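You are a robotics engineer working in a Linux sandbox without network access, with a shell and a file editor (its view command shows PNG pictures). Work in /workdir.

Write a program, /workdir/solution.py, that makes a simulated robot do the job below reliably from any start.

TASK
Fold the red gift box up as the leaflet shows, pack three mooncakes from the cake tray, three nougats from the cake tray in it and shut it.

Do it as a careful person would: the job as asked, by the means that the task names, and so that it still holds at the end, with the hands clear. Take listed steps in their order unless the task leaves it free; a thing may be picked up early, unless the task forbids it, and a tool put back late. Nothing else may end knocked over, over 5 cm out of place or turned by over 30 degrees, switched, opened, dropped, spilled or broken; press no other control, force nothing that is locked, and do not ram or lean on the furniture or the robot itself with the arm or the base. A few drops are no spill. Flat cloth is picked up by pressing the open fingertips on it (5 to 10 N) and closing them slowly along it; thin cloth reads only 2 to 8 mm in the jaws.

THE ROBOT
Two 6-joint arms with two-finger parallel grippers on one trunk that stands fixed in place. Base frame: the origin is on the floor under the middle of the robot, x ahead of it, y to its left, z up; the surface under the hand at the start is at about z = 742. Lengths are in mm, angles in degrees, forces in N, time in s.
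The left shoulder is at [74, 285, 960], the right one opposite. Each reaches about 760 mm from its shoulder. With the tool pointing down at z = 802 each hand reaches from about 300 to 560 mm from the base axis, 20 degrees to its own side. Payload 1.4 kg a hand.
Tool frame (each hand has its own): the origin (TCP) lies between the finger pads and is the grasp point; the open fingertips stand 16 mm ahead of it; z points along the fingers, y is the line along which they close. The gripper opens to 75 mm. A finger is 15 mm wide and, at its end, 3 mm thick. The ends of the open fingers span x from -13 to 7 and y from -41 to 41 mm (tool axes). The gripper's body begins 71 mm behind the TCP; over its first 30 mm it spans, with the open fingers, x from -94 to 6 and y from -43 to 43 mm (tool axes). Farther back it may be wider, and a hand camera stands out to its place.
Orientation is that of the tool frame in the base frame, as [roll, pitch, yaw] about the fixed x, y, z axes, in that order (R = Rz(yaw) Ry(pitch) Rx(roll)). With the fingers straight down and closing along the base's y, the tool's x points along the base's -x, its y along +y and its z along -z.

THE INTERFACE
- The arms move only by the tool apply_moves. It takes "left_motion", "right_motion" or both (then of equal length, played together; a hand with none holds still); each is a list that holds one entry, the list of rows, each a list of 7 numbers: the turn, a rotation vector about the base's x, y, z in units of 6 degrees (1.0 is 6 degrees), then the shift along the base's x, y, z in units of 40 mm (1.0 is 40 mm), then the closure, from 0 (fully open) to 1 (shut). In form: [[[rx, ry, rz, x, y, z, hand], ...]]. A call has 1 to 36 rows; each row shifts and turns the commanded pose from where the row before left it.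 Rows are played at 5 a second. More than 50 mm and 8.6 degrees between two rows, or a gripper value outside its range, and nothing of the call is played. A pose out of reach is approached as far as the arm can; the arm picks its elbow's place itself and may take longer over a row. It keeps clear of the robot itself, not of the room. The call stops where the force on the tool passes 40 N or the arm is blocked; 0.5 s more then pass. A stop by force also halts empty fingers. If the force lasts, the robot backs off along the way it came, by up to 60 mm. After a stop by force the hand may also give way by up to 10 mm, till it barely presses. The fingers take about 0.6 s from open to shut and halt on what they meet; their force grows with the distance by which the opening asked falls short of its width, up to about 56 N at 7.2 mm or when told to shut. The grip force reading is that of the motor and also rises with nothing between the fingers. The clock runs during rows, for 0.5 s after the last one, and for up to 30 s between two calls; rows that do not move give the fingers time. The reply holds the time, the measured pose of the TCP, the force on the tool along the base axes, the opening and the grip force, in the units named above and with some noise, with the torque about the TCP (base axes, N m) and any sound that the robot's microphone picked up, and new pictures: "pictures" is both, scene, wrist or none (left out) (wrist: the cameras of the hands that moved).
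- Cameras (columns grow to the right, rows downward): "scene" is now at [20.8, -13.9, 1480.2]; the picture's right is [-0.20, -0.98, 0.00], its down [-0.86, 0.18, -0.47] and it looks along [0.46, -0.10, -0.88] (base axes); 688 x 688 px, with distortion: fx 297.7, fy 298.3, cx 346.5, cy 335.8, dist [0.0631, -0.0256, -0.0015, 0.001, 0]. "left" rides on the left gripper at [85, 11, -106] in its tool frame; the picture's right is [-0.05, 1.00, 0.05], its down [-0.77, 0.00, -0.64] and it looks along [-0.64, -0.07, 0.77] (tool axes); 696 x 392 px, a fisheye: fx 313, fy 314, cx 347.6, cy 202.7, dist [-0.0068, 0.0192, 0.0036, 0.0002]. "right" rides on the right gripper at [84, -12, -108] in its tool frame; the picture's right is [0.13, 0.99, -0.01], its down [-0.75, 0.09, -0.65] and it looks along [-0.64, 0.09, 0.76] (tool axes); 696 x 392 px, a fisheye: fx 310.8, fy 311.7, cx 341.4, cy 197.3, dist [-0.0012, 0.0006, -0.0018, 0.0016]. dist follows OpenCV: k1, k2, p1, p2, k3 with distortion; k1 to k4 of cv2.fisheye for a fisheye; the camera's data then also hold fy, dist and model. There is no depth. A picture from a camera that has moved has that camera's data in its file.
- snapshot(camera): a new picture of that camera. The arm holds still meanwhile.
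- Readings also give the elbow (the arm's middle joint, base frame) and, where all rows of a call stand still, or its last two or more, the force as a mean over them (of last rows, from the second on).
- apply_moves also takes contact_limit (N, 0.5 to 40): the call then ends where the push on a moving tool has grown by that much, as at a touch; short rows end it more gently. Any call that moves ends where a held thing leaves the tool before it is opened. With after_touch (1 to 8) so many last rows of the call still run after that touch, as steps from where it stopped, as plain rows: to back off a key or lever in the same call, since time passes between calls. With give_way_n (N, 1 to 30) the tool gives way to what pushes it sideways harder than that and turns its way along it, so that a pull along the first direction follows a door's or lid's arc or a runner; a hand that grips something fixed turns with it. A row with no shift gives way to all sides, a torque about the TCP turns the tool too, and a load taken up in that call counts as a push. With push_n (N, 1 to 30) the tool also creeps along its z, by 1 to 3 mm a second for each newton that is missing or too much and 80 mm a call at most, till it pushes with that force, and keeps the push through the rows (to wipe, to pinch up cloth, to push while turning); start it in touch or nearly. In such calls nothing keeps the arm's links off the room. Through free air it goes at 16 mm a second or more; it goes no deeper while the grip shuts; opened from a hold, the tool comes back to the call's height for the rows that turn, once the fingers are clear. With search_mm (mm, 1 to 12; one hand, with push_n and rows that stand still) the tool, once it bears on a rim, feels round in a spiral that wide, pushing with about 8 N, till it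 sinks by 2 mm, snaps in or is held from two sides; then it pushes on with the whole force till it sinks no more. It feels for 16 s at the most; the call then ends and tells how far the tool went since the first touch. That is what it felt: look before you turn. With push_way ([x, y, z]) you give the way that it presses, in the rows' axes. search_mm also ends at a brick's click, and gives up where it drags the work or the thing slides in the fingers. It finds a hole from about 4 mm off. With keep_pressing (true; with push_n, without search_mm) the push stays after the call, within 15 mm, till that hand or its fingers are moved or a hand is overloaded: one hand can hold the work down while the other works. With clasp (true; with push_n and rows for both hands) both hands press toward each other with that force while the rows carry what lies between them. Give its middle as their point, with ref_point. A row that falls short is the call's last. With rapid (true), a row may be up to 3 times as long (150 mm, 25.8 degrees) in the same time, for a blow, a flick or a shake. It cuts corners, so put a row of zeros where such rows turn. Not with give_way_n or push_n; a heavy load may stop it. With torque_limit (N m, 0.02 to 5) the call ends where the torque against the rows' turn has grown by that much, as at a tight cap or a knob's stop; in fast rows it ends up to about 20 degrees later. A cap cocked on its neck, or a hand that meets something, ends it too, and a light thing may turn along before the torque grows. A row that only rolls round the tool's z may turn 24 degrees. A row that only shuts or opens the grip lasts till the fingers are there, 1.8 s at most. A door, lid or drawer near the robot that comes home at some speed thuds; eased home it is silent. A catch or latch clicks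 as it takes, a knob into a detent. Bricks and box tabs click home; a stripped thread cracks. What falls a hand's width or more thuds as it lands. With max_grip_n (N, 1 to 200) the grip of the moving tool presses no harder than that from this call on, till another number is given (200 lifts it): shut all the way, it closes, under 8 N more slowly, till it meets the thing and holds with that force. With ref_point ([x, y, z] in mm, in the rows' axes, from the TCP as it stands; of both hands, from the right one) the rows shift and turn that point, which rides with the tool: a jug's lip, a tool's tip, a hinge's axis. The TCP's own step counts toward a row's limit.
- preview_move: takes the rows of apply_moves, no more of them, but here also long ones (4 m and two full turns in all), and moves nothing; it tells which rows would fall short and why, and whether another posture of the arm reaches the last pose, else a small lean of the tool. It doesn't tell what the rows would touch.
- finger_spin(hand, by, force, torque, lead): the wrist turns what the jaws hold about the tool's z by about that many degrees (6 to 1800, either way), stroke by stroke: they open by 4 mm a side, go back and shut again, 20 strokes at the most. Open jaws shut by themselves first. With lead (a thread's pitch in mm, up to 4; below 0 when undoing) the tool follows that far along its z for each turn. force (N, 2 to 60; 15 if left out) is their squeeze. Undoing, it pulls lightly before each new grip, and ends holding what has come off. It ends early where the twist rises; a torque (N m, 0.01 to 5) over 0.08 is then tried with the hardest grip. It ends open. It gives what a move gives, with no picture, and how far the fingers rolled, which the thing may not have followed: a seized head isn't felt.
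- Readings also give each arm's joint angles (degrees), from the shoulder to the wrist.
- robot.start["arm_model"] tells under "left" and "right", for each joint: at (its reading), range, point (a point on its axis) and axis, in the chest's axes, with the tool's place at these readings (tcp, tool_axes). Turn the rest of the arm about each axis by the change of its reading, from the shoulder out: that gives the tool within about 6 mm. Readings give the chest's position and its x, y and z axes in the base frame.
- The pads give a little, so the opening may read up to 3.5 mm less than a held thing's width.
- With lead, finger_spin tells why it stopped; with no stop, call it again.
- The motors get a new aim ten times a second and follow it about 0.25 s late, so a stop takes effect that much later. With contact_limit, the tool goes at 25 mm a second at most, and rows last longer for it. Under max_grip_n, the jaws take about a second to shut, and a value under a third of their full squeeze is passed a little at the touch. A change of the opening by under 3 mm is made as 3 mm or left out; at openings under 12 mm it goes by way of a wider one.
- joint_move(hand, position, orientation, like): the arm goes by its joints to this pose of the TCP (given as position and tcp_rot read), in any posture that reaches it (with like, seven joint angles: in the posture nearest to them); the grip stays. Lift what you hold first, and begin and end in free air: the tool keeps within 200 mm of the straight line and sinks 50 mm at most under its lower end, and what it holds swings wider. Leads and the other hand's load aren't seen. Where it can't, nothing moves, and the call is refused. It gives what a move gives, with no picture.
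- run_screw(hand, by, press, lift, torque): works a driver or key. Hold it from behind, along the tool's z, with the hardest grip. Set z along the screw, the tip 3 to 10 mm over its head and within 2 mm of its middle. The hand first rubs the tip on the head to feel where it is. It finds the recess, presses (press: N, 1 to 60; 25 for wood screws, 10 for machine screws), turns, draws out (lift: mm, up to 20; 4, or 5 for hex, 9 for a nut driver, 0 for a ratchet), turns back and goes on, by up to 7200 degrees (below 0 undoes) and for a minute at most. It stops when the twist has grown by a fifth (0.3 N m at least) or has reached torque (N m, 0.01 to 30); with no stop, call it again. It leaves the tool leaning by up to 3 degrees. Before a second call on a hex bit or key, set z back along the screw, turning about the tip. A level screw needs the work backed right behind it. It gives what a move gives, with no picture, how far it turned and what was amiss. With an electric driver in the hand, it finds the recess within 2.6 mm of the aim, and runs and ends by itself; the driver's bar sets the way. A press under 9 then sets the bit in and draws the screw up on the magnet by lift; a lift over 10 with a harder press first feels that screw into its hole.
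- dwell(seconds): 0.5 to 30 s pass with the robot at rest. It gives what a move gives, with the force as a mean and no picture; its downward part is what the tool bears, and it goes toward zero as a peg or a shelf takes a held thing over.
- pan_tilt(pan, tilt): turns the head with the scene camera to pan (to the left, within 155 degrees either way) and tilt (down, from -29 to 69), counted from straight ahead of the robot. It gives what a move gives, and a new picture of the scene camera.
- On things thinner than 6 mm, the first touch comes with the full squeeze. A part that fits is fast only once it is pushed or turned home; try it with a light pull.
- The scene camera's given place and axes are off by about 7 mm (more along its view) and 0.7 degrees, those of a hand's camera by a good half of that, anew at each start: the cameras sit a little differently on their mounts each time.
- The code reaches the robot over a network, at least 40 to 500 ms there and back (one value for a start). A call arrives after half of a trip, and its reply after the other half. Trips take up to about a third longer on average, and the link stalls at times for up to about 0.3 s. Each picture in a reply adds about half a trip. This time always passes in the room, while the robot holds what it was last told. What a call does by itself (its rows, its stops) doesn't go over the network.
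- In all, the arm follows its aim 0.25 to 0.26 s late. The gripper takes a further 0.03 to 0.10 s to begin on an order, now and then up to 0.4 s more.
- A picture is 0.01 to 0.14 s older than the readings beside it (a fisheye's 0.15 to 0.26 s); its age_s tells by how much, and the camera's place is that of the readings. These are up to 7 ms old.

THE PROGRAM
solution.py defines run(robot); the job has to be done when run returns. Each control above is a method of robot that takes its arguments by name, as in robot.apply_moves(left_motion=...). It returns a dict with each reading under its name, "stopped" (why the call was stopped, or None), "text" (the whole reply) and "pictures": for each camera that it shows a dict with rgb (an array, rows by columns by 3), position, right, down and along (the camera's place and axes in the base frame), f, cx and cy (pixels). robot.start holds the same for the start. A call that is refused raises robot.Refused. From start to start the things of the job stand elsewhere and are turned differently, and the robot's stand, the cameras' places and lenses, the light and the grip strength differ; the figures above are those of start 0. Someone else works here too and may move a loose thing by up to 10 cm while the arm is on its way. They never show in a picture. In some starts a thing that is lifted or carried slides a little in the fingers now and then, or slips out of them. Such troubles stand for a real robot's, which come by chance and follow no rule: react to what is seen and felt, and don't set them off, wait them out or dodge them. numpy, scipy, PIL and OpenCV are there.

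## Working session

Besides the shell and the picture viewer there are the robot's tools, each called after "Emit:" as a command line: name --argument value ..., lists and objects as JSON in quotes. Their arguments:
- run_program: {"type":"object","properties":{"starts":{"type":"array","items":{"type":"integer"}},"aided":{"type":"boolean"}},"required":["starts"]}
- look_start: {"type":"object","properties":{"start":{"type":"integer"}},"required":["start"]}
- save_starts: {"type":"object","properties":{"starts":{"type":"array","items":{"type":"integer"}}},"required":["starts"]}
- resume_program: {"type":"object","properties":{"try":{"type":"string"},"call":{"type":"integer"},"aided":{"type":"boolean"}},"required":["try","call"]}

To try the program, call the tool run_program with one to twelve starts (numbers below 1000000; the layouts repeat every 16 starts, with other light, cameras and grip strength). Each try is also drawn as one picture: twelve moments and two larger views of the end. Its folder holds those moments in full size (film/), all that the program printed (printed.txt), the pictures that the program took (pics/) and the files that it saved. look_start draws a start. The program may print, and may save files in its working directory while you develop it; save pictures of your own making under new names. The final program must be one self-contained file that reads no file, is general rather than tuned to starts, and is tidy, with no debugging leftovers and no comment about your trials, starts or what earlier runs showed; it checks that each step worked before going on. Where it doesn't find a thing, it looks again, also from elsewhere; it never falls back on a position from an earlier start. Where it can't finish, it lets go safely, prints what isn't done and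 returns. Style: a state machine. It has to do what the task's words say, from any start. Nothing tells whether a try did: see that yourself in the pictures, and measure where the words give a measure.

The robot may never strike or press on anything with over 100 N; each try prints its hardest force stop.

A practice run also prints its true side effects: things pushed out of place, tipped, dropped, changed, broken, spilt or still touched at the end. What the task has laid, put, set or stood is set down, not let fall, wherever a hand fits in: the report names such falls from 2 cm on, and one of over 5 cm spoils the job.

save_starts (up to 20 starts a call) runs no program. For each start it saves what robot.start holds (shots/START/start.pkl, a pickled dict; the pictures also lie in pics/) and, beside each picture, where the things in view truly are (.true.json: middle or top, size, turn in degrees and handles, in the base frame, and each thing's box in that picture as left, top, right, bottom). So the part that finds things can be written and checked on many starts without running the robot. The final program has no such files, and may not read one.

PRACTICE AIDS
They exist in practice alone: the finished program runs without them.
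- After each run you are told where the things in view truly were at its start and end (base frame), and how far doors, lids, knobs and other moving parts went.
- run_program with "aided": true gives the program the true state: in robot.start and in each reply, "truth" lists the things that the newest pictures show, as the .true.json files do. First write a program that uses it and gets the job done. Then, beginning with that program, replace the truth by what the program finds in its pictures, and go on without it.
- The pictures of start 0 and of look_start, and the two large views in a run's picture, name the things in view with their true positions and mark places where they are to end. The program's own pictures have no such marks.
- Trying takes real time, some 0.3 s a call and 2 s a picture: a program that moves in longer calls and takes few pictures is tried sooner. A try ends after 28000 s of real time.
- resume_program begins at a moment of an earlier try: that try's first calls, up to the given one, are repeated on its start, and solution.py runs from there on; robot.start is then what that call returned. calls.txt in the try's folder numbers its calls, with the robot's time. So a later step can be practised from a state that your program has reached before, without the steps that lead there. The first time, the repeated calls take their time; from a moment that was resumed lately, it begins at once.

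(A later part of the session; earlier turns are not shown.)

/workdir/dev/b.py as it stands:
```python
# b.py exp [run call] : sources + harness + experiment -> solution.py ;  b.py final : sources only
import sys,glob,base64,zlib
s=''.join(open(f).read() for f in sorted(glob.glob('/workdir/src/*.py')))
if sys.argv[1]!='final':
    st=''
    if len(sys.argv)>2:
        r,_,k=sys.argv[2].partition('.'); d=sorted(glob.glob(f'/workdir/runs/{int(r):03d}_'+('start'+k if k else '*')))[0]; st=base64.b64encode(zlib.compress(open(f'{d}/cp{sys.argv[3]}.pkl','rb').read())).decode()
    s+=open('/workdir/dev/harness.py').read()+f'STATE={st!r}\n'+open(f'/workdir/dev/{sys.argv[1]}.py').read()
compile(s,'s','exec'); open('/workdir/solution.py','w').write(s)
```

Emit:
run_program --starts '[212,223,210,132,134,136,137,139,141,143,145,148]' --aided true

```text
start 212: the program ran to its end; ended at 1469 s after 755 calls; force stops 0; side effects: none; picture: runs/111_start212/film.png
truly, at the start (base frame, mm): red gift box middle [476.0, 291.0, 751.0], turned 27.0 degrees; mooncake middle [488.0, 0.0, 765.0], turned 160.0 degrees; red gift box inside top [476.0, 292.0, 753.0], turned 27.0 degrees; mooncake middle [582.0, 12.0, 765.0], turned -34.0 degrees; mooncake middle [385.0, 14.0, 765.0], turned 105.0 degrees; nougat middle [403.0, -85.0, 764.0], turned 63.0 degrees; nougat middle [503.0, -77.0, 764.0], turned 35.0 degrees; nougat middle [583.0, -97.0, 764.0], turned -152.0 degrees; red gift box left front ear middle [413.0, 132.0, 751.0], turned to -0.0 degrees (shut 90.0, open 0.0); red gift box left side middle [362.0, 233.0, 751.0], turned to 0.0 degrees (shut 90.0, open 0.0); red gift box left back ear middle [311.0, 333.0, 751.0], turned to 0.0 degrees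 (shut 90.0, open 0.0); red gift box front wall middle [528.0, 190.0, 751.0], turned to -0.0 degrees (shut 90.0, open 0.0); red gift box wall top middle [541.0, 163.0, 751.0], turned to -0.0 degrees (shut 90.0, open 0.0); red gift box inner wall middle [555.0, 137.0, 751.0], turned to 0.0 degrees (shut 90.0, open 0.0); cake tray middle [494.0, -37.0, 756.0], turned -93.0 degrees; red gift box back wall middle [425.0, 392.0, 751.0], turned to -0.0 degrees (shut 90.0, open 0.0)
truly, at the end (base frame, mm): 
truly, parts that move: red gift box left front ear turns from 90 (shut) to 0 (open) degrees: -0 at the start, -4.8 to 146.3 on the way, 89.6 at the end; red gift box left side turns from 90 (shut) to 0 (open) degrees: 0 at the start, 0 to 136.9 on the way, 89.6 at the end; red gift box left back ear turns from 90 (shut) to 0 (open) degrees: 0 at the start, -1.1 to 140.6 on the way, 89.5 at the end; red gift box front wall turns from 90 (shut) to 0 (open) degrees: -0 at the start, -0 to 92.7 on the way, 89.5 at the end; red gift box wall top turns from 90 (shut) to 0 (open) degrees: -0 at the start, -0 to 81.2 on the way, 80.7 at the end; red gift box inner wall turns from 90 (shut) to 0 (open) degrees: 0 at the start, -1.2 to 122 on the way, 98.4 at the end; red gift box back wall turns from 90 (shut) to 0 (open) degrees: -0 at the start, -0.1 to 88.5 on the way, 87.9 at the end; red gift box lid flap turns from 90 (shut) to 0 (open) degrees: 0 at the start, 0 to 139.8 on the way, 85.6 at the end

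start 223: the program ran to its end; ended at 2753 s after 1240 calls; force stops 1, the hardest at 41 N; side effects: none; picture: runs/111_start223/film.png
truly, at the start (base frame, mm): red gift box middle [513.0, 56.0, 734.0], turned -35.0 degrees; mooncake middle [395.0, -256.0, 746.0], turned 137.0 degrees; red gift box inside top [514.0, 57.0, 736.0], turned -35.0 degrees; mooncake middle [506.0, -275.0, 746.0], turned 38.0 degrees; mooncake middle [473.0, -356.0, 746.0], turned 100.0 degrees; nougat middle [399.0, -432.0, 746.0], turned -78.0 degrees; nougat middle [406.0, -333.0, 746.0], turned 14.0 degrees; nougat middle [483.0, -443.0, 746.0], turned -22.0 degrees; red gift box left front ear middle [344.0, 36.0, 734.0], turned to -0.0 degrees (shut 90.0, open 0.0); red gift box inner wall middle [415.0, -86.0, 734.0], turned to -0.0 degrees (shut 90.0, open 0.0); red gift box wall top middle [432.0, -62.0, 734.0], turned to -0.0 degrees (shut 90.0, open 0.0); red gift box front wall middle [449.0, -37.0, 734.0], turned to -0.0 degrees (shut 90.0, open 0.0); red gift box left side middle [408.0, 129.0, 734.0], turned to 0.0 degrees (shut 90.0, open 0.0); red gift box right front ear middle [554.0, -110.0, 734.0], turned to 0.0 degrees (shut 90.0, open 0.0); red gift box left back ear middle [472.0, 221.0, 734.0], turned to 0.0 degrees (shut 90.0, open 0.0); cake tray middle [445.0, -346.0, 738.0], turned -4.0 degrees
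truly, at the end (base frame, mm): red gift box middle [428.0, 2.0, 734.0], turned -5.0 degrees; mooncake middle [395.0, -256.0, 746.0], turned 137.0 degrees; red gift box inside top [429.0, 4.0, 736.0], turned -5.0 degrees; mooncake middle [506.0, -275.0, 746.0], turned 38.0 degrees; mooncake middle [473.0, -356.0, 746.0], turned 100.0 degrees; nougat middle [473.0, -31.0, 746.0], turned -5.0 degrees; nougat middle [425.0, -25.0, 746.0], turned -4.0 degrees; nougat middle [378.0, -22.0, 746.0], turned -95.0 degrees
truly, parts that move: red gift box left front ear turns from 90 (shut) to 0 (open) degrees: -0 at the start, -6.3 to 137.8 on the way, 89.6 at the end; red gift box inner wall turns from 90 (shut) to 0 (open) degrees: -0 at the start, -0 to 120.1 on the way, 98.2 at the end; red gift box wall top turns from 90 (shut) to 0 (open) degrees: -0 at the start, -0 to 81.5 on the way, 80.9 at the end; red gift box front wall turns from 90 (shut) to 0 (open) degrees: -0 at the start, -0 to 93.3 on the way, 89.5 at the end; red gift box left side turns from 90 (shut) to 0 (open) degrees: 0 at the start, 0 to 137.7 on the way, 88.8 at the end; red gift box right front ear turns from 90 (shut) to 0 (open) degrees: 0 at the start, -2.3 to 159.8 on the way, 89.6 at the end; red gift box left back ear turns from 90 (shut) to 0 (open) degrees: 0 at the start, -6.3 to 144.5 on the way, 85.2 at the end; red gift box back wall turns from 90 (shut) to 0 (open) degrees: -0 at the start, -0.7 to 23.4 on the way, 17.2 at the end

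start 210: the program ran to its end; ended at 1994 s after 848 calls; force stops 0; side effects: none; picture: runs/111_start210/film.png
truly, at the start (base frame, mm): red gift box middle [455.0, 239.0, 738.0], turned 15.0 degrees; mooncake middle [534.0, -30.0, 751.0], turned 173.0 degrees; red gift box inside top [455.0, 241.0, 740.0], turned 15.0 degrees; mooncake middle [472.0, -66.0, 751.0], turned 29.0 degrees; mooncake middle [390.0, -114.0, 751.0], turned 65.0 degrees; nougat middle [563.0, -131.0, 752.0], turned -143.0 degrees; nougat middle [435.0, -199.0, 752.0], turned -169.0 degrees; nougat middle [496.0, -143.0, 752.0], turned -146.0 degrees; cake tray middle [484.0, -113.0, 743.0], turned -62.0 degrees; red gift box left side middle [332.0, 206.0, 738.0], turned to 0.0 degrees (shut 90.0, open 0.0); red gift box left front ear middle [361.0, 98.0, 738.0], turned to -0.0 degrees (shut 90.0, open 0.0); red gift box left back ear middle [303.0, 315.0, 738.0], turned to 0.0 degrees (shut 90.0, open 0.0); red gift box front wall middle [485.0, 130.0, 738.0], turned to -0.0 degrees (shut 90.0, open 0.0); red gift box wall top middle [492.0, 101.0, 738.0], turned to -0.0 degrees (shut 90.0, open 0.0); red gift box inner wall middle [500.0, 73.0, 738.0], turned to -0.0 degrees (shut 90.0, open 0.0); red gift box back wall middle [426.0, 349.0, 738.0], turned to -0.0 degrees (shut 90.0, open 0.0)
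truly, at the end (base frame, mm): 
truly, parts that move: red gift box left side turns from 90 (shut) to 0 (open) degrees: 0 at the start, 0 to 138.9 on the way, 89.7 at the end; red gift box left front ear turns from 90 (shut) to 0 (open) degrees: -0 at the start, -8.8 to 145 on the way, 89.6 at the end; red gift box left back ear turns from 90 (shut) to 0 (open) degrees: 0 at the start, -8.7 to 133.9 on the way, 89.5 at the end; red gift box front wall turns from 90 (shut) to 0 (open) degrees: -0 at the start, -0 to 92.7 on the way, 89.6 at the end; red gift box wall top turns from 90 (shut) to 0 (open) degrees: -0 at the start, -0 to 79.9 on the way, 77.6 at the end; red gift box inner wall turns from 90 (shut) to 0 (open) degrees: -0 at the start, -1.1 to 120.7 on the way, 101.4 at the end; red gift box back wall turns from 90 (shut) to 0 (open) degrees: -0 at the start, -0.7 to 89.8 on the way, 87.8 at the end; red gift box left lid wing turns from 90 (shut) to 0 (open) degrees: 0 at the start, 0 to 159 on the way, 94.4 at the end

start 132: the program ran to its end; ended at 1568 s after 735 calls; force stops 0; side effects: none; picture: runs/111_start132/film.png
truly, at the start (base frame, mm): red gift box middle [476.0, 291.0, 751.0], turned 27.0 degrees; mooncake middle [488.0, 0.0, 765.0], turned 160.0 degrees; red gift box inside top [476.0, 292.0, 753.0], turned 27.0 degrees; mooncake middle [582.0, 12.0, 765.0], turned -34.0 degrees; mooncake middle [385.0, 14.0, 765.0], turned 105.0 degrees; nougat middle [403.0, -85.0, 764.0], turned 63.0 degrees; nougat middle [503.0, -77.0, 764.0], turned 35.0 degrees; nougat middle [583.0, -97.0, 764.0], turned -152.0 degrees; red gift box left side middle [362.0, 233.0, 751.0], turned to 0.0 degrees (shut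 90.0, open 0.0); red gift box left front ear middle [413.0, 133.0, 751.0], turned to -0.0 degrees (shut 90.0, open 0.0); red gift box left back ear middle [311.0, 333.0, 751.0], turned to 0.0 degrees (shut 90.0, open 0.0); red gift box front wall middle [528.0, 190.0, 751.0], turned to -0.0 degrees (shut 90.0, open 0.0); red gift box wall top middle [541.0, 163.0, 751.0], turned to -0.0 degrees (shut 90.0, open 0.0); red gift box back wall middle [425.0, 392.0, 751.0], turned to -0.0 degrees (shut 90.0, open 0.0); red gift box inner wall middle [554.0, 137.0, 751.0], turned to 0.0 degrees (shut 90.0, open 0.0); red gift box left lid wing middle [270.0, 438.0, 751.0], turned to 0.0 degrees (shut 90.0, open 0.0)
truly, at the end (base frame, mm): 
truly, parts that move: red gift box left side turns from 90 (shut) to 0 (open) degrees: 0 at the start, 0 to 134.3 on the way, 89.6 at the end; red gift box left front ear turns from 90 (shut) to 0 (open) degrees: -0 at the start, -0.5 to 145.1 on the way, 89.6 at the end; red gift box left back ear turns from 90 (shut) to 0 (open) degrees: 0 at the start, -0.4 to 152.4 on the way, 89.5 at the end; red gift box front wall turns from 90 (shut) to 0 (open) degrees: -0 at the start, -0 to 92.1 on the way, 89.5 at the end; red gift box wall top turns from 90 (shut) to 0 (open) degrees: -0 at the start, -0.6 to 83.2 on the way, 82.7 at the end; red gift box back wall turns from 90 (shut) to 0 (open) degrees: -0 at the start, -0.1 to 88.8 on the way, 87.7 at the end; red gift box inner wall turns from 90 (shut) to 0 (open) degrees: 0 at the start, -0.5 to 122.6 on the way, 96.5 at the end; red gift box left lid wing turns from 90 (shut) to 0 (open) degrees: 0 at the start, 0 to 156.9 on the way, 93.2 at the end

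start 134: the program ran to its end; ended at 1923 s after 855 calls; force stops 0; side effects: none; picture: runs/111_start134/film.png
truly, at the start (base frame, mm): red gift box middle [367.0, 220.0, 734.0], turned -1.0 degrees; mooncake middle [359.0, -197.0, 746.0], turned 176.0 degrees; red gift box inside top [367.0, 221.0, 735.0], turned -1.0 degrees; mooncake middle [436.0, -98.0, 746.0], turned 90.0 degrees; mooncake middle [449.0, -197.0, 746.0], turned -92.0 degrees; nougat middle [523.0, -215.0, 747.0], turned -173.0 degrees; nougat middle [347.0, -113.0, 747.0], turned -169.0 degrees; nougat middle [534.0, -131.0, 747.0], turned -40.0 degrees; red gift box left front ear middle [237.0, 109.0, 734.0], turned to -0.0 degrees (shut 90.0, open 0.0); red gift box wall top middle [364.0, 76.0, 734.0], turned to -0.0 degrees (shut 90.0, open 0.0); red gift box inner wall middle [364.0, 47.0, 734.0], turned to -0.0 degrees (shut 90.0, open 0.0); red gift box front wall middle [365.0, 106.0, 734.0], turned to -0.0 degrees (shut 90.0, open 0.0); red gift box left side middle [239.0, 222.0, 734.0], turned to 0.0 degrees (shut 90.0, open 0.0); red gift box right front ear middle [493.0, 105.0, 734.0], turned to 0.0 degrees (shut 90.0, open 0.0); red gift box left back ear middle [241.0, 334.0, 734.0], turned to 0.0 degrees (shut 90.0, open 0.0); red gift box right side middle [495.0, 217.0, 734.0], turned to 0.0 degrees (shut 90.0, open 0.0)
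truly, at the end (base frame, mm): 
truly, parts that move: red gift box left front ear turns from 90 (shut) to 0 (open) degrees: -0 at the start, -1.9 to 139.2 on the way, 89.6 at the end; red gift box wall top turns from 90 (shut) to 0 (open) degrees: -0 at the start, -0.6 to 82.2 on the way, 81.2 at the end; red gift box inner wall turns from 90 (shut) to 0 (open) degrees: -0 at the start, -0.8 to 120 on the way, 98 at the end; red gift box front wall turns from 90 (shut) to 0 (open) degrees: -0 at the start, -0 to 93.2 on the way, 89.5 at the end; red gift box left side turns from 90 (shut) to 0 (open) degrees: 0 at the start, 0 to 135.3 on the way, 89.6 at the end; red gift box right front ear turns from 90 (shut) to 0 (open) degrees: 0 at the start, -4.7 to 157.3 on the way, 93.8 at the end; red gift box left back ear turns from 90 (shut) to 0 (open) degrees: 0 at the start, -1.9 to 140 on the way, 89.5 at the end; red gift box right side turns from 90 (shut) to 0 (open) degrees: 0 at the start, 0 to 136.9 on the way, 89.6 at the end

start 136: the program ran to its end; ended at 1478 s after 744 calls; force stops 3, the hardest at 49 N; side effects: gift tray was pushed out of place; picture: runs/111_start136/film.png
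truly, at the start (base frame, mm): red gift box middle [284.0, 386.0, 743.0], turned 5.0 degrees; mooncake middle [400.0, -38.0, 756.0], turned 130.0 degrees; red gift box inside top [284.0, 388.0, 744.0], turned 5.0 degrees; mooncake middle [338.0, -94.0, 756.0], turned -64.0 degrees; mooncake middle [419.0, 53.0, 756.0], turned 132.0 degrees; nougat middle [351.0, 23.0, 755.0], turned -23.0 degrees; nougat middle [470.0, -24.0, 755.0], turned 133.0 degrees; nougat middle [277.0, -24.0, 755.0], turned 50.0 degrees; red gift box front wall middle [293.0, 273.0, 743.0], turned to -0.0 degrees (shut 90.0, open 0.0); red gift box wall top middle [296.0, 243.0, 743.0], turned to -0.0 degrees (shut 90.0, open 0.0); red gift box inner wall middle [298.0, 214.0, 743.0], turned to -0.0 degrees (shut 90.0, open 0.0); red gift box left front ear middle [166.0, 263.0, 743.0], turned to -0.0 degrees (shut 90.0, open 0.0); red gift box right front ear middle [421.0, 285.0, 743.0], turned to 0.0 degrees (shut 90.0, open 0.0); red gift box left side middle [156.0, 375.0, 743.0], turned to 0.0 degrees (shut 90.0, open 0.0); red gift box right side middle [411.0, 397.0, 743.0], turned to 0.0 degrees (shut 90.0, open 0.0); red gift box back wall middle [274.0, 499.0, 743.0], turned to -0.0 degrees (shut 90.0, open 0.0)
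truly, at the end (base frame, mm): red gift box middle [330.0, -4.0, 743.0], turned 10.0 degrees; mooncake middle [433.0, -314.0, 756.0], turned 130.0 degrees; red gift box inside top [329.0, -2.0, 744.0], turned 10.0 degrees; mooncake middle [371.0, -371.0, 756.0], turned -64.0 degrees; mooncake middle [452.0, -224.0, 756.0], turned 132.0 degrees; nougat middle [384.0, -254.0, 755.0], turned -23.0 degrees; nougat middle [502.0, -300.0, 755.0], turned 133.0 degrees; nougat middle [310.0, -301.0, 755.0], turned 50.0 degrees; red gift box lid flap middle [273.0, 316.0, 743.0], turned to 0.0 degrees (shut 90.0, open 0.0)
truly, parts that move: red gift box front wall turns from 90 (shut) to 0 (open) degrees: -0 at the start, -0 to 94.5 on the way, 13 at the end; red gift box wall top turns from 90 (shut) to 0 (open) degrees: -0 at the start, -0 to 80.1 on the way, 41.4 at the end; red gift box inner wall turns from 90 (shut) to 0 (open) degrees: -0 at the start, -0.3 to 109.3 on the way, 57.1 at the end; red gift box left front ear turns from 90 (shut) to 0 (open) degrees: -0 at the start, -1.4 to 141 on the way, 71.9 at the end; red gift box right front ear turns from 90 (shut) to 0 (open) degrees: 0 at the start, -3.3 to 142.4 on the way, 83 at the end; red gift box left side turns from 90 (shut) to 0 (open) degrees: 0 at the start, 0 to 134.9 on the way, 52.5 at the end; red gift box right side turns from 90 (shut) to 0 (open) degrees: 0 at the start, 0 to 136.1 on the way, 80.8 at the end; red gift box back wall turns from 90 (shut) to 0 (open) degrees: -0 at the start, -0.2 to 0.4 on the way, -0 at the end

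start 137: the program ran to its end; ended at 1838 s after 740 calls; force stops 0; side effects: none; picture: runs/111_start137/film.png
truly, at the start (base frame, mm): red gift box middle [445.0, 307.0, 733.0], turned 6.0 degrees; mooncake middle [436.0, -98.0, 746.0], turned 127.0 degrees; red gift box inside top [445.0, 308.0, 735.0], turned 6.0 degrees; mooncake middle [357.0, -121.0, 746.0], turned -44.0 degrees; mooncake middle [509.0, -75.0, 746.0], turned 124.0 degrees; nougat middle [409.0, 7.0, 747.0], turned 69.0 degrees; nougat middle [342.0, -28.0, 747.0], turned 80.0 degrees; nougat middle [520.0, 20.0, 747.0], turned -72.0 degrees; red gift box left front ear middle [329.0, 182.0, 733.0], turned to -0.0 degrees (shut 90.0, open 0.0); red gift box left side middle [318.0, 294.0, 733.0], turned to 0.0 degrees (shut 90.0, open 0.0); red gift box front wall middle [456.0, 194.0, 733.0], turned to -0.0 degrees (shut 90.0, open 0.0); red gift box wall top middle [459.0, 164.0, 733.0], turned to -0.0 degrees (shut 90.0, open 0.0); red gift box inner wall middle [462.0, 135.0, 733.0], turned to 0.0 degrees (shut 90.0, open 0.0); red gift box left back ear middle [307.0, 406.0, 733.0], turned to 0.0 degrees (shut 90.0, open 0.0); red gift box back wall middle [434.0, 419.0, 733.0], turned to -0.0 degrees (shut 90.0, open 0.0); red gift box right front ear middle [584.0, 207.0, 733.0], turned to -0.0 degrees (shut 90.0, open 0.0)
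truly, at the end (base frame, mm): 
truly, parts that move: red gift box left front ear turns from 90 (shut) to 0 (open) degrees: -0 at the start, -1.2 to 134.2 on the way, 89.6 at the end; red gift box left side turns from 90 (shut) to 0 (open) degrees: 0 at the start, 0 to 136 on the way, 89.7 at the end; red gift box front wall turns from 90 (shut) to 0 (open) degrees: -0 at the start, -0 to 96.6 on the way, 89.5 at the end; red gift box wall top turns from 90 (shut) to 0 (open) degrees: -0 at the start, -0.6 to 82.2 on the way, 81.7 at the end; red gift box inner wall turns from 90 (shut) to 0 (open) degrees: 0 at the start, -1 to 110.5 on the way, 97.4 at the end; red gift box left back ear turns from 90 (shut) to 0 (open) degrees: 0 at the start, -3 to 140.7 on the way, 89.5 at the end; red gift box back wall turns from 90 (shut) to 0 (open) degrees: -0 at the start, -0.1 to 87.9 on the way, 87.8 at the end; red gift box right front ear turns from 90 (shut) to 0 (open) degrees: -0 at the start, -1 to 156.5 on the way, 89.6 at the end

start 139: the program ran to its end; ended at 1847 s after 807 calls; force stops 0; side effects: none; picture: runs/111_start139/film.png
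truly, at the start (base frame, mm): red gift box middle [393.0, 360.0, 751.0], turned 4.0 degrees; mooncake middle [362.0, -99.0, 764.0], turned -88.0 degrees; red gift box inside top [393.0, 362.0, 752.0], turned 4.0 degrees; mooncake middle [480.0, 5.0, 764.0], turned 105.0 degrees; mooncake middle [487.0, -102.0, 764.0], turned -98.0 degrees; nougat middle [416.0, -40.0, 764.0], turned -150.0 degrees; nougat middle [409.0, -169.0, 764.0], turned -180.0 degrees; nougat middle [540.0, -51.0, 764.0], turned 157.0 degrees; red gift box left front ear middle [273.0, 239.0, 751.0], turned to -0.0 degrees (shut 90.0, open 0.0); red gift box front wall middle [401.0, 247.0, 751.0], turned to -0.0 degrees (shut 90.0, open 0.0); red gift box wall top middle [403.0, 218.0, 751.0], turned to -0.0 degrees (shut 90.0, open 0.0); red gift box inner wall middle [405.0, 188.0, 751.0], turned to -0.0 degrees (shut 90.0, open 0.0); red gift box left side middle [265.0, 351.0, 751.0], turned to 0.0 degrees (shut 90.0, open 0.0); red gift box right front ear middle [529.0, 257.0, 751.0], turned to 0.0 degrees (shut 90.0, open 0.0); red gift box left back ear middle [257.0, 463.0, 751.0], turned to 0.0 degrees (shut 90.0, open 0.0); red gift box right side middle [521.0, 369.0, 751.0], turned to 0.0 degrees (shut 90.0, open 0.0)
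truly, at the end (base frame, mm): 
truly, parts that move: red gift box left front ear turns from 90 (shut) to 0 (open) degrees: -0 at the start, -3.4 to 141.5 on the way, 89.6 at the end; red gift box front wall turns from 90 (shut) to 0 (open) degrees: -0 at the start, -0 to 93 on the way, 89.5 at the end; red gift box wall top turns from 90 (shut) to 0 (open) degrees: -0 at the start, -0.6 to 82.9 on the way, 82.4 at the end; red gift box inner wall turns from 90 (shut) to 0 (open) degrees: -0 at the start, -0.7 to 121.8 on the way, 96.7 at the end; red gift box left side turns from 90 (shut) to 0 (open) degrees: 0 at the start, 0 to 136.2 on the way, 89.7 at the end; red gift box right front ear turns from 90 (shut) to 0 (open) degrees: 0 at the start, -3.6 to 149.3 on the way, 89.6 at the end; red gift box left back ear turns from 90 (shut) to 0 (open) degrees: 0 at the start, -1.2 to 141.1 on the way, 89.5 at the end; red gift box right side turns from 90 (shut) to 0 (open) degrees: 0 at the start, 0 to 136.3 on the way, 89.7 at the end

start 141: the program ran to its end; ended at 1889 s after 825 calls; force stops 0; side effects: none; picture: runs/111_start141/film.png
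truly, at the start (base frame, mm): red gift box middle [337.0, 107.0, 747.0], turned -4.0 degrees; mooncake middle [420.0, -296.0, 759.0], turned 152.0 degrees; red gift box inside top [337.0, 109.0, 748.0], turned -4.0 degrees; mooncake middle [400.0, -202.0, 759.0], turned 96.0 degrees; mooncake middle [360.0, -268.0, 759.0], turned -112.0 degrees; nougat middle [518.0, -353.0, 758.0], turned 167.0 degrees; nougat middle [482.0, -230.0, 758.0], turned -148.0 degrees; nougat middle [545.0, -259.0, 758.0], turned 141.0 degrees; red gift box front wall middle [328.0, -6.0, 747.0], turned to -0.0 degrees (shut 90.0, open 0.0); red gift box wall top middle [326.0, -35.0, 747.0], turned to -0.0 degrees (shut 90.0, open 0.0); red gift box left front ear middle [200.0, 5.0, 747.0], turned to -0.0 degrees (shut 90.0, open 0.0); red gift box inner wall middle [324.0, -65.0, 747.0], turned to -0.0 degrees (shut 90.0, open 0.0); red gift box left side middle [209.0, 117.0, 747.0], turned to 0.0 degrees (shut 90.0, open 0.0); red gift box right front ear middle [456.0, -15.0, 747.0], turned to 0.0 degrees (shut 90.0, open 0.0); cake tray middle [454.0, -271.0, 751.0], turned 64.0 degrees; red gift box right side middle [464.0, 98.0, 747.0], turned to 0.0 degrees (shut 90.0, open 0.0)
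truly, at the end (base frame, mm): 
truly, parts that move: red gift box front wall turns from 90 (shut) to 0 (open) degrees: -0 at the start, -0 to 94 on the way, 89.6 at the end; red gift box wall top turns from 90 (shut) to 0 (open) degrees: -0 at the start, -0 to 80.1 on the way, 79.7 at the end; red gift box left front ear turns from 90 (shut) to 0 (open) degrees: -0 at the start, -1.3 to 145.8 on the way, 89.6 at the end; red gift box inner wall turns from 90 (shut) to 0 (open) degrees: -0 at the start, -0 to 119.7 on the way, 99.4 at the end; red gift box left side turns from 90 (shut) to 0 (open) degrees: 0 at the start, 0 to 135 on the way, 89.5 at the end; red gift box right front ear turns from 90 (shut) to 0 (open) degrees: 0 at the start, -1.7 to 152.8 on the way, 89.6 at the end; red gift box right side turns from 90 (shut) to 0 (open) degrees: 0 at the start, 0 to 135.2 on the way, 89.5 at the end; red gift box left lid wing turns from 90 (shut) to 0 (open) degrees: 0 at the start, 0 to 156.6 on the way, 93 at the end

start 143: the program ran to its end; ended at 1776 s after 843 calls; force stops 1, the hardest at 41 N; side effects: none; picture: runs/111_start143/film.png
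truly, at the start (base frame, mm): red gift box middle [513.0, 56.0, 734.0], turned -35.0 degrees; mooncake middle [395.0, -256.0, 746.0], turned 137.0 degrees; red gift box inside top [514.0, 57.0, 736.0], turned -35.0 degrees; mooncake middle [506.0, -275.0, 746.0], turned 38.0 degrees; mooncake middle [473.0, -356.0, 746.0], turned 100.0 degrees; nougat middle [399.0, -432.0, 746.0], turned -78.0 degrees; nougat middle [406.0, -334.0, 746.0], turned 14.0 degrees; nougat middle [483.0, -443.0, 746.0], turned -22.0 degrees; red gift box left front ear middle [344.0, 36.0, 734.0], turned to -0.0 degrees (shut 90.0, open 0.0); red gift box inner wall middle [415.0, -86.0, 734.0], turned to -0.0 degrees (shut 90.0, open 0.0); red gift box wall top middle [432.0, -62.0, 734.0], turned to -0.0 degrees (shut 90.0, open 0.0); red gift box front wall middle [449.0, -37.0, 734.0], turned to -0.0 degrees (shut 90.0, open 0.0); red gift box left side middle [408.0, 129.0, 734.0], turned to 0.0 degrees (shut 90.0, open 0.0); cake tray middle [445.0, -346.0, 738.0], turned -4.0 degrees; red gift box left back ear middle [472.0, 221.0, 734.0], turned to 0.0 degrees (shut 90.0, open 0.0); red gift box right front ear middle [554.0, -110.0, 734.0], turned to 0.0 degrees (shut 90.0, open 0.0)
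truly, at the end (base frame, mm): 
truly, parts that move: red gift box left front ear turns from 90 (shut) to 0 (open) degrees: -0 at the start, -5.2 to 144.2 on the way, 89.6 at the end; red gift box inner wall turns from 90 (shut) to 0 (open) degrees: -0 at the start, -0.2 to 120.4 on the way, 101.6 at the end; red gift box wall top turns from 90 (shut) to 0 (open) degrees: -0 at the start, -0.4 to 80.7 on the way, 77.4 at the end; red gift box front wall turns from 90 (shut) to 0 (open) degrees: -0 at the start, -0 to 94.9 on the way, 89.6 at the end; red gift box left side turns from 90 (shut) to 0 (open) degrees: 0 at the start, 0 to 137.1 on the way, 89.5 at the end; red gift box left back ear turns from 90 (shut) to 0 (open) degrees: 0 at the start, -5.1 to 144.8 on the way, 89.6 at the end; red gift box right front ear turns from 90 (shut) to 0 (open) degrees: 0 at the start, -3.4 to 160.3 on the way, 89.6 at the end; red gift box back wall turns from 90 (shut) to 0 (open) degrees: -0 at the start, -0.1 to 90 on the way, 90 at the end

start 145: the program ran to its end; ended at 1470 s after 747 calls; force stops 0; side effects: none; picture: runs/111_start145/film.png
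truly, at the start (base frame, mm): red gift box middle [413.0, 233.0, 745.0], turned 19.0 degrees; mooncake middle [613.0, -84.0, 757.0], turned -177.0 degrees; red gift box inside top [412.0, 234.0, 746.0], turned 19.0 degrees; mooncake middle [491.0, -69.0, 757.0], turned 30.0 degrees; mooncake middle [554.0, -17.0, 757.0], turned -10.0 degrees; nougat middle [530.0, -161.0, 757.0], turned -153.0 degrees; nougat middle [466.0, -217.0, 757.0], turned 30.0 degrees; nougat middle [429.0, -140.0, 757.0], turned -101.0 degrees; red gift box left side middle [291.0, 192.0, 745.0], turned to 0.0 degrees (shut 90.0, open 0.0); red gift box left front ear middle [328.0, 85.0, 745.0], turned to -0.0 degrees (shut 90.0, open 0.0); red gift box front wall middle [449.0, 125.0, 745.0], turned to -0.0 degrees (shut 90.0, open 0.0); red gift box wall top middle [459.0, 97.0, 745.0], turned to -0.0 degrees (shut 90.0, open 0.0); red gift box left back ear middle [256.0, 298.0, 745.0], turned to 0.0 degrees (shut 90.0, open 0.0); red gift box back wall middle [377.0, 340.0, 745.0], turned to -0.0 degrees (shut 90.0, open 0.0); red gift box inner wall middle [468.0, 69.0, 745.0], turned to -0.0 degrees (shut 90.0, open 0.0); red gift box right side middle [534.0, 274.0, 745.0], turned to 0.0 degrees (shut 90.0, open 0.0)
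truly, at the end (base frame, mm): 
truly, parts that move: red gift box left side turns from 90 (shut) to 0 (open) degrees: 0 at the start, 0 to 136.6 on the way, 89.7 at the end; red gift box left front ear turns from 90 (shut) to 0 (open) degrees: -0 at the start, -4.2 to 145 on the way, 89.6 at the end; red gift box front wall turns from 90 (shut) to 0 (open) degrees: -0 at the start, -0 to 92.1 on the way, 89.6 at the end; red gift box wall top turns from 90 (shut) to 0 (open) degrees: -0 at the start, -0 to 80.6 on the way, 79.6 at the end; red gift box left back ear turns from 90 (shut) to 0 (open) degrees: 0 at the start, -1 to 138.2 on the way, 89.5 at the end; red gift box back wall turns from 90 (shut) to 0 (open) degrees: -0 at the start, -0.1 to 89.1 on the way, 87.7 at the end; red gift box inner wall turns from 90 (shut) to 0 (open) degrees: -0 at the start, -0 to 122.5 on the way, 99.5 at the end; red gift box right side turns from 90 (shut) to 0 (open) degrees: 0 at the start, 0 to 135.5 on the way, 89.7 at the end

start 148: the program ran to its end; ended at 1841 s after 888 calls; force stops 0; side effects: none; picture: runs/111_start148/film.png
truly, at the start (base frame, mm): red gift box middle [476.0, 291.0, 751.0], turned 27.0 degrees; mooncake middle [488.0, 0.0, 765.0], turned 160.0 degrees; red gift box inside top [476.0, 292.0, 753.0], turned 27.0 degrees; mooncake middle [582.0, 12.0, 765.0], turned -34.0 degrees; mooncake middle [385.0, 14.0, 765.0], turned 105.0 degrees; nougat middle [403.0, -85.0, 764.0], turned 63.0 degrees; nougat middle [503.0, -77.0, 764.0], turned 35.0 degrees; nougat middle [583.0, -97.0, 764.0], turned -152.0 degrees; red gift box left side middle [362.0, 233.0, 751.0], turned to 0.0 degrees (shut 90.0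, open 0.0); red gift box left front ear middle [413.0, 133.0, 751.0], turned to -0.0 degrees (shut 90.0, open 0.0); red gift box left back ear middle [311.0, 333.0, 751.0], turned to 0.0 degrees (shut 90.0, open 0.0); red gift box front wall middle [528.0, 190.0, 751.0], turned to -0.0 degrees (shut 90.0, open 0.0); red gift box wall top middle [541.0, 163.0, 751.0], turned to -0.0 degrees (shut 90.0, open 0.0); red gift box inner wall middle [554.0, 137.0, 751.0], turned to 0.0 degrees (shut 90.0, open 0.0); red gift box back wall middle [425.0, 392.0, 751.0], turned to -0.0 degrees (shut 90.0, open 0.0); cake tray middle [494.0, -37.0, 756.0], turned -93.0 degrees
truly, at the end (base frame, mm): 
truly, parts that move: red gift box left side turns from 90 (shut) to 0 (open) degrees: 0 at the start, 0 to 138.1 on the way, 91.4 at the end; red gift box left front ear turns from 90 (shut) to 0 (open) degrees: -0 at the start, -7.2 to 145.7 on the way, 89.6 at the end; red gift box left back ear turns from 90 (shut) to 0 (open) degrees: 0 at the start, -7.2 to 142.2 on the way, 89.5 at the end; red gift box front wall turns from 90 (shut) to 0 (open) degrees: -0 at the start, -0 to 92.2 on the way, 89.5 at the end; red gift box wall top turns from 90 (shut) to 0 (open) degrees: -0 at the start, -0 to 82.8 on the way, 82.2 at the end; red gift box inner wall turns from 90 (shut) to 0 (open) degrees: 0 at the start, 0 to 122.2 on the way, 97 at the end; red gift box back wall turns from 90 (shut) to 0 (open) degrees: -0 at the start, -0.1 to 87.8 on the way, 87.7 at the end; red gift box lid flap turns from 90 (shut) to 0 (open) degrees: 0 at the start, 0 to 140.1 on the way, 87 at the end
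```

```bash
cd /workdir; python dev/b.py final; for d in runs/111_*; do echo "$d $(grep DARK $d/log.txt) $(grep END $d/log.txt)"; grep '!!' $d/log.txt | cut -c1-110 | sort | uniq -c; done; grep -v '^#' runs/111_start223/log.txt | awk '/== raise back/{f=1} f' | cut -c1-120 | head -120
```

```text
runs/111_start132 DARK None END done
runs/111_start134 DARK right END done
      1   !! crease lid: stopped in row 11 (left hand): the arm was blocked (hand on something outside); the commanded
runs/111_start136 DARK right END stuck
      1   !! Not done: roll front, crease lid, raise back, find cakes, settle cake, take cake, place cake, shut lid, c
      1   !! roll front: stopped in row 1 (right hand): the force on the tool passed its limit at 40 N (the readings a
      1   !! roll front: stopped in row 1 (right hand): the force on the tool passed its limit at 48 N (the readings a
      1   !! roll front: stopped in row 2 (right hand): the force on the tool passed its limit at 49 N (the readings a
      1   !! roll front: the box does not look as expected
runs/111_start137 DARK scene END done
runs/111_start139 DARK None END done
runs/111_start141 DARK right END done
      1   !! place cake: stopped in row 5 (right hand): the held thing left the tool; the commanded pose is now the me
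runs/111_start143 DARK right END done
      1   !! crease lid: stopped in row 17 (right hand): the force on the tool passed its limit at 41 N (the readings 
runs/111_start145 DARK right END done
      1   !! crease lid: the box does not look as expected
      1   !! place cake: stopped in row 1 (right hand): the held thing left the tool; the commanded pose is now the me
runs/111_start148 DARK None END done
      3   !! shut lid: the lid has caught on something
runs/111_start210 DARK scene END done
      1   !! place cake: stopped in row 6 (right hand): the held thing left the tool; the commanded pose is now the me
runs/111_start212 DARK right END done
runs/111_start223 DARK right END stuck
      1   !! Not done: settle cake, take cake, place cake, shut lid, clear box, return tray, check lid
      1   !! crease lid: a hand fell short of its goal
      1   !! crease lid: stopped in row 18 (right hand): the force on the tool passed its limit at 41 N (the readings 
      2   !! settle cake: the hands have no room for this
      2   !! take cake: the hands have no room for this
== raise back @641 t=1600 cpu=145
   tray (434,-353,-4)(203,267) 0.55 e(-11,-7) mmmnnn
== find cakes @644 t=1613 cpu=151
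   cake n (0,3,0) 44 0.67 e(-10,-3,-0)
== take cake @657 t=1644 cpu=152
   gl 0.99
   cake n (3,1,0) 45 0.51 e(-7,-2,-3)
   cake n (1,-1,0) 45 0.57 e(-7,-2,0)
== place cake @663 t=1655 cpu=152
== take cake @665 t=1659 cpu=153
   cake m (-20,-16,0) 52 0.99 e(-119,402,-34)
== settle cake @700 t=1717 cpu=153
   cake n (-4,-4,0) 45 0.70 e(-12,-7,-1)
== take cake @713 t=1745 cpu=155
   gl 0.99
   cake n (2,-1,0) 46 0.55 e(-8,-4,-13)
   cake n (6,-3,0) 45 0.43 e(-1,-6,1)
== place cake @719 t=1759 cpu=156
   cake n (-0,3,0) 45 0.74 e(-13,-2,-0)
== take cake @734 t=1788 cpu=156
   gl 0.99
   cake n (1,-1,0) 45 0.59 e(-10,-4,-17)
   cake n (4,-1,0) 46 0.55 e(-5,-2,-4)
== place cake @740 t=1802 cpu=156
   tray (433,-344,-4)(203,267) 0.66 e(-12,2) mmm
== find cakes @743 t=1812 cpu=162
== take cake @745 t=1822 cpu=163
   cake m (-20,2,0) 52 1.00 e(-135,327,-44)
== settle cake @780 t=1878 cpu=163
== take cake @782 t=1881 cpu=167
   cake m (20,-19,0) 52 1.07 e(98,242,24)
== settle cake @817 t=1940 cpu=167
== take cake @819 t=1945 cpu=170
   cake m (-18,-16,0) 52 0.99 e(-113,411,-37)
== settle cake @854 t=2003 cpu=171
== take cake @856 t=2008 cpu=176
   cake m (9,-17,0) 52 1.03 e(-25,133,-41)
== settle cake @880 t=2056 cpu=176
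== take cake @882 t=2061 cpu=179
   cake m (4,17,0) 52 1.01 e(-87,481,-27)
== settle cake @917 t=2120 cpu=179
== take cake @919 t=2126 cpu=184
   tray (437,-353,-4)(203,267) 0.77 e(-8,-7) mmm
== find cakes @922 t=2142 cpu=189
== take cake @924 t=2152 cpu=190
   cake m (-20,10,0) 52 0.98 e(-115,367,40)
== settle cake @959 t=2206 cpu=190
== take cake @961 t=2210 cpu=193
   cake m (-12,-2,0) 42 -0.25 e(48,454,7)
  !! settle cake: the hands have no room for this
== settle cake @963 t=2217 cpu=193
   sv 0.99 (421,-1,-5)e(-7,-3,4,0) wt=89(81) iw=90(98)
== recover @970 t=2229 cpu=194
   cake m (0,-2,0) 42 -0.25 e(60,454,7)
== settle cake @995 t=2275 cpu=194
   cake m (-4,30,0) 54 0.60 e(-109,414,-41)
== take cake @999 t=2290 cpu=197
   tray (434,-348,-4)(203,267) 0.73 e(-11,-2) mmm
== find cakes @1003 t=2305 cpu=202
== take cake @1005 t=2314 cpu=203
   cake m (-17,20,0) 52 0.99 e(-129,329,-45)
== settle cake @1040 t=2367 cpu=203
== take cake @1042 t=2372 cpu=209
   cake m (-4,-13,0) 52 1.06 e(70,204,21)
== settle cake @1066 t=2416 cpu=209
== take cake @1068 t=2420 cpu=212
   tray (433,-344,-4)(203,267) 0.69 e(-12,2) mmm
== find cakes @1071 t=2434 cpu=217
== take cake @1073 t=2444 cpu=219
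   cake m (5,19,0) 52 1.08 e(91,280,-37)
== settle cake @1108 t=2497 cpu=219
  !! take cake: the hands have no room for this
== take cake @1110 t=2503 cpu=223
   sv 0.99 (419,3,-5)e(-9,1,4,0) wt=89(81) iw=90(98)
== recover @1117 t=2518 cpu=223
== take cake @1120 t=2530 cpu=226
   cake m (-18,-16,0) 52 0.98 e(-109,410,-38)
== settle cake @1155 t=2585 cpu=227
== take cake @1157 t=2589 cpu=233
   cake m (11,-17,0) 52 1.03 e(-27,126,-44)
== settle cake @1181 t=2632 cpu=233
  !! take cake: the hands have no room for this
== take cake @1183 t=2635 cpu=236
   sv 0.99 (420,3,-5)e(-8,1,4,0) wt=89(81) iw=90(98)
== recover @1190 t=2650 cpu=237
== take cake @1193 t=2663 cpu=242
   cake m (-20,9,0) 52 0.88 e(-80,478,-8)
== settle cake @1228 t=2718 cpu=242
== take cake @1230 t=2722 cpu=247
   cake m (-8,-7,0) 52 1.13 e(74,428,36)
  !! settle cake: the hands have no room for this
== settle cake @1232 t=2731 cpu=247
   sv 0.99 (419,2,-5)e(-9,0,4,0) wt=90(81) iw=90(98)
== recover @1239 t=2743 cpu=247
END stuck
  !! Not done: settle cake, take cake, place cake, shut lid, clear box, return tray, check lid
== end @1240 t=2752 cpu=247
```

```bash
cd /workdir; grep -v '^#' runs/111_start136/log.txt | awk '/== raise sides/{f=1} f' | grep -v ' gl ' | cut -c1-130 | head -90
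```

```text
== raise sides @107 t=296 cpu=86
   slide (320,60,12)
   ways l(0,40)0
   sv 1.00 (320,61,10)e(-8,3,3,2)
   ways l(0,1,2,6,72)6 r(-38,0)14
   sv 1.00 (319,62,10)e(-9,4,3,1) rs=80
== raise sides @156 t=401 cpu=93
   slide (380,90,10)
   ways l(0,113)0
   sv 0.99 (370,85,9)e(-9,5,3,2)
   ways l26 r(-76,-62)26
   sv 0.87 (369,85,10)e(-9,4,3,2) lbe=81
== tuck ears @192 t=487 cpu=117
   ways l14 r(38,-62)26
   sv 1.00 (369,86,10)e(-9,5,3,2) ls=75 rbe=90
== tuck ears @215 t=534 cpu=122
   ways r26 l(-38,62)14
   sv 1.00 (368,86,9)e(-9,4,2,1) lfe=85(83)
== tuck ears @236 t=582 cpu=134
   ways r26 l(0,62)14
   sv 0.98 (368,88,9)e(-9,6,2,1) rfe=84
== tuck ears @257 t=628 cpu=141
   ways r(0,-1,2,6,72)6 l(0,62)14
   sv 0.96 (367,89,9)e(-10,5,2,1) fw=58(54) wt=9(21) iw=7(2)
== raise front @292 t=704 cpu=148
   slide (340,60,9)
   ways l(0,113)0
   sv 0.97 (347,59,10)e(-8,4,2,1) wt=9(21)
   ways r(55,-1)0 l(-38,62)26
   sv 0.87 (346,64,10)e(-8,6,2,1) wt=32(42) iw=75(64) ls=85(80) lfe=88(83)
== roll front @378 t=860 cpu=157
   ways r(55,-1)0 l(0,62)26
  !! roll front: stopped in row 1 (right hand): the force on the tool passed its limit at 40 N (the readings are from after the st
== roll front @405 t=906 cpu=161
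   sv 0.85 (343,68,9)e(-8,5,2,2) fw=26 iw=63(57) ls=88(78) lfe=89(77)
== recover @412 t=915 cpu=162
   ways r(55,-1)0 l(0,62)26
  !! roll front: stopped in row 1 (right hand): the force on the tool passed its limit at 48 N (the readings are from after the st
== roll front @464 t=990 cpu=167
   sv 0.79 (345,66,10)e(-8,4,3,1) fw=22(18) wt=33(42) ls=86(64)
== recover @471 t=998 cpu=169
   slide (320,0,10)
   ways r(0,40)14
   sv 0.86 (321,5,8)e(-7,4,3,1) ls=85(64)
   ways r(55,-1)0 l(0,62)26
   sv 0.78 (324,4,10)e(-7,6,3,1) ls=90(60)
== roll front @544 t=1134 cpu=179
   ways r(55,-1)0 l(0,62)26
   sv 0.74 (324,3,10)e(-6,6,3,1) fw=13 iw=62(53) ls=90(60)
== roll front @606 t=1239 cpu=184
   ways r(55,-1)0 l(0,62)26
  !! roll front: stopped in row 2 (right hand): the force on the tool passed its limit at 49 N (the readings are from after the st
== roll front @667 t=1339 cpu=188
   sv 0.74 (325,2,12)e(-6,5,3,2) iw=62(51) ls=89(53)
== recover @674 t=1347 cpu=190
   ways r(55,-1)0 l(0,62)26
   sv 0.69 (324,3,12)e(-6,7,3,2) fw=89(13) wt=89(41) iw=89(57) ls=89(52) lfe=89(72) rs=89(81)
  !! roll front: the box does not look as expected
== roll front @736 t=1451 cpu=206
   sv 0.99 (322,2,12)e(-8,6,3,2) fw=16(13) wt=34(41) iw=63(57) ls=52 lfe=73 rs=80 rfe=84
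== recover @743 t=1469 cpu=207
END stuck
  !! Not done: roll front, crease lid, raise back, find cakes, settle cake, take cake, place cake, shut lid, clear box, return tra
== end @744 t=1478 cpu=207
```

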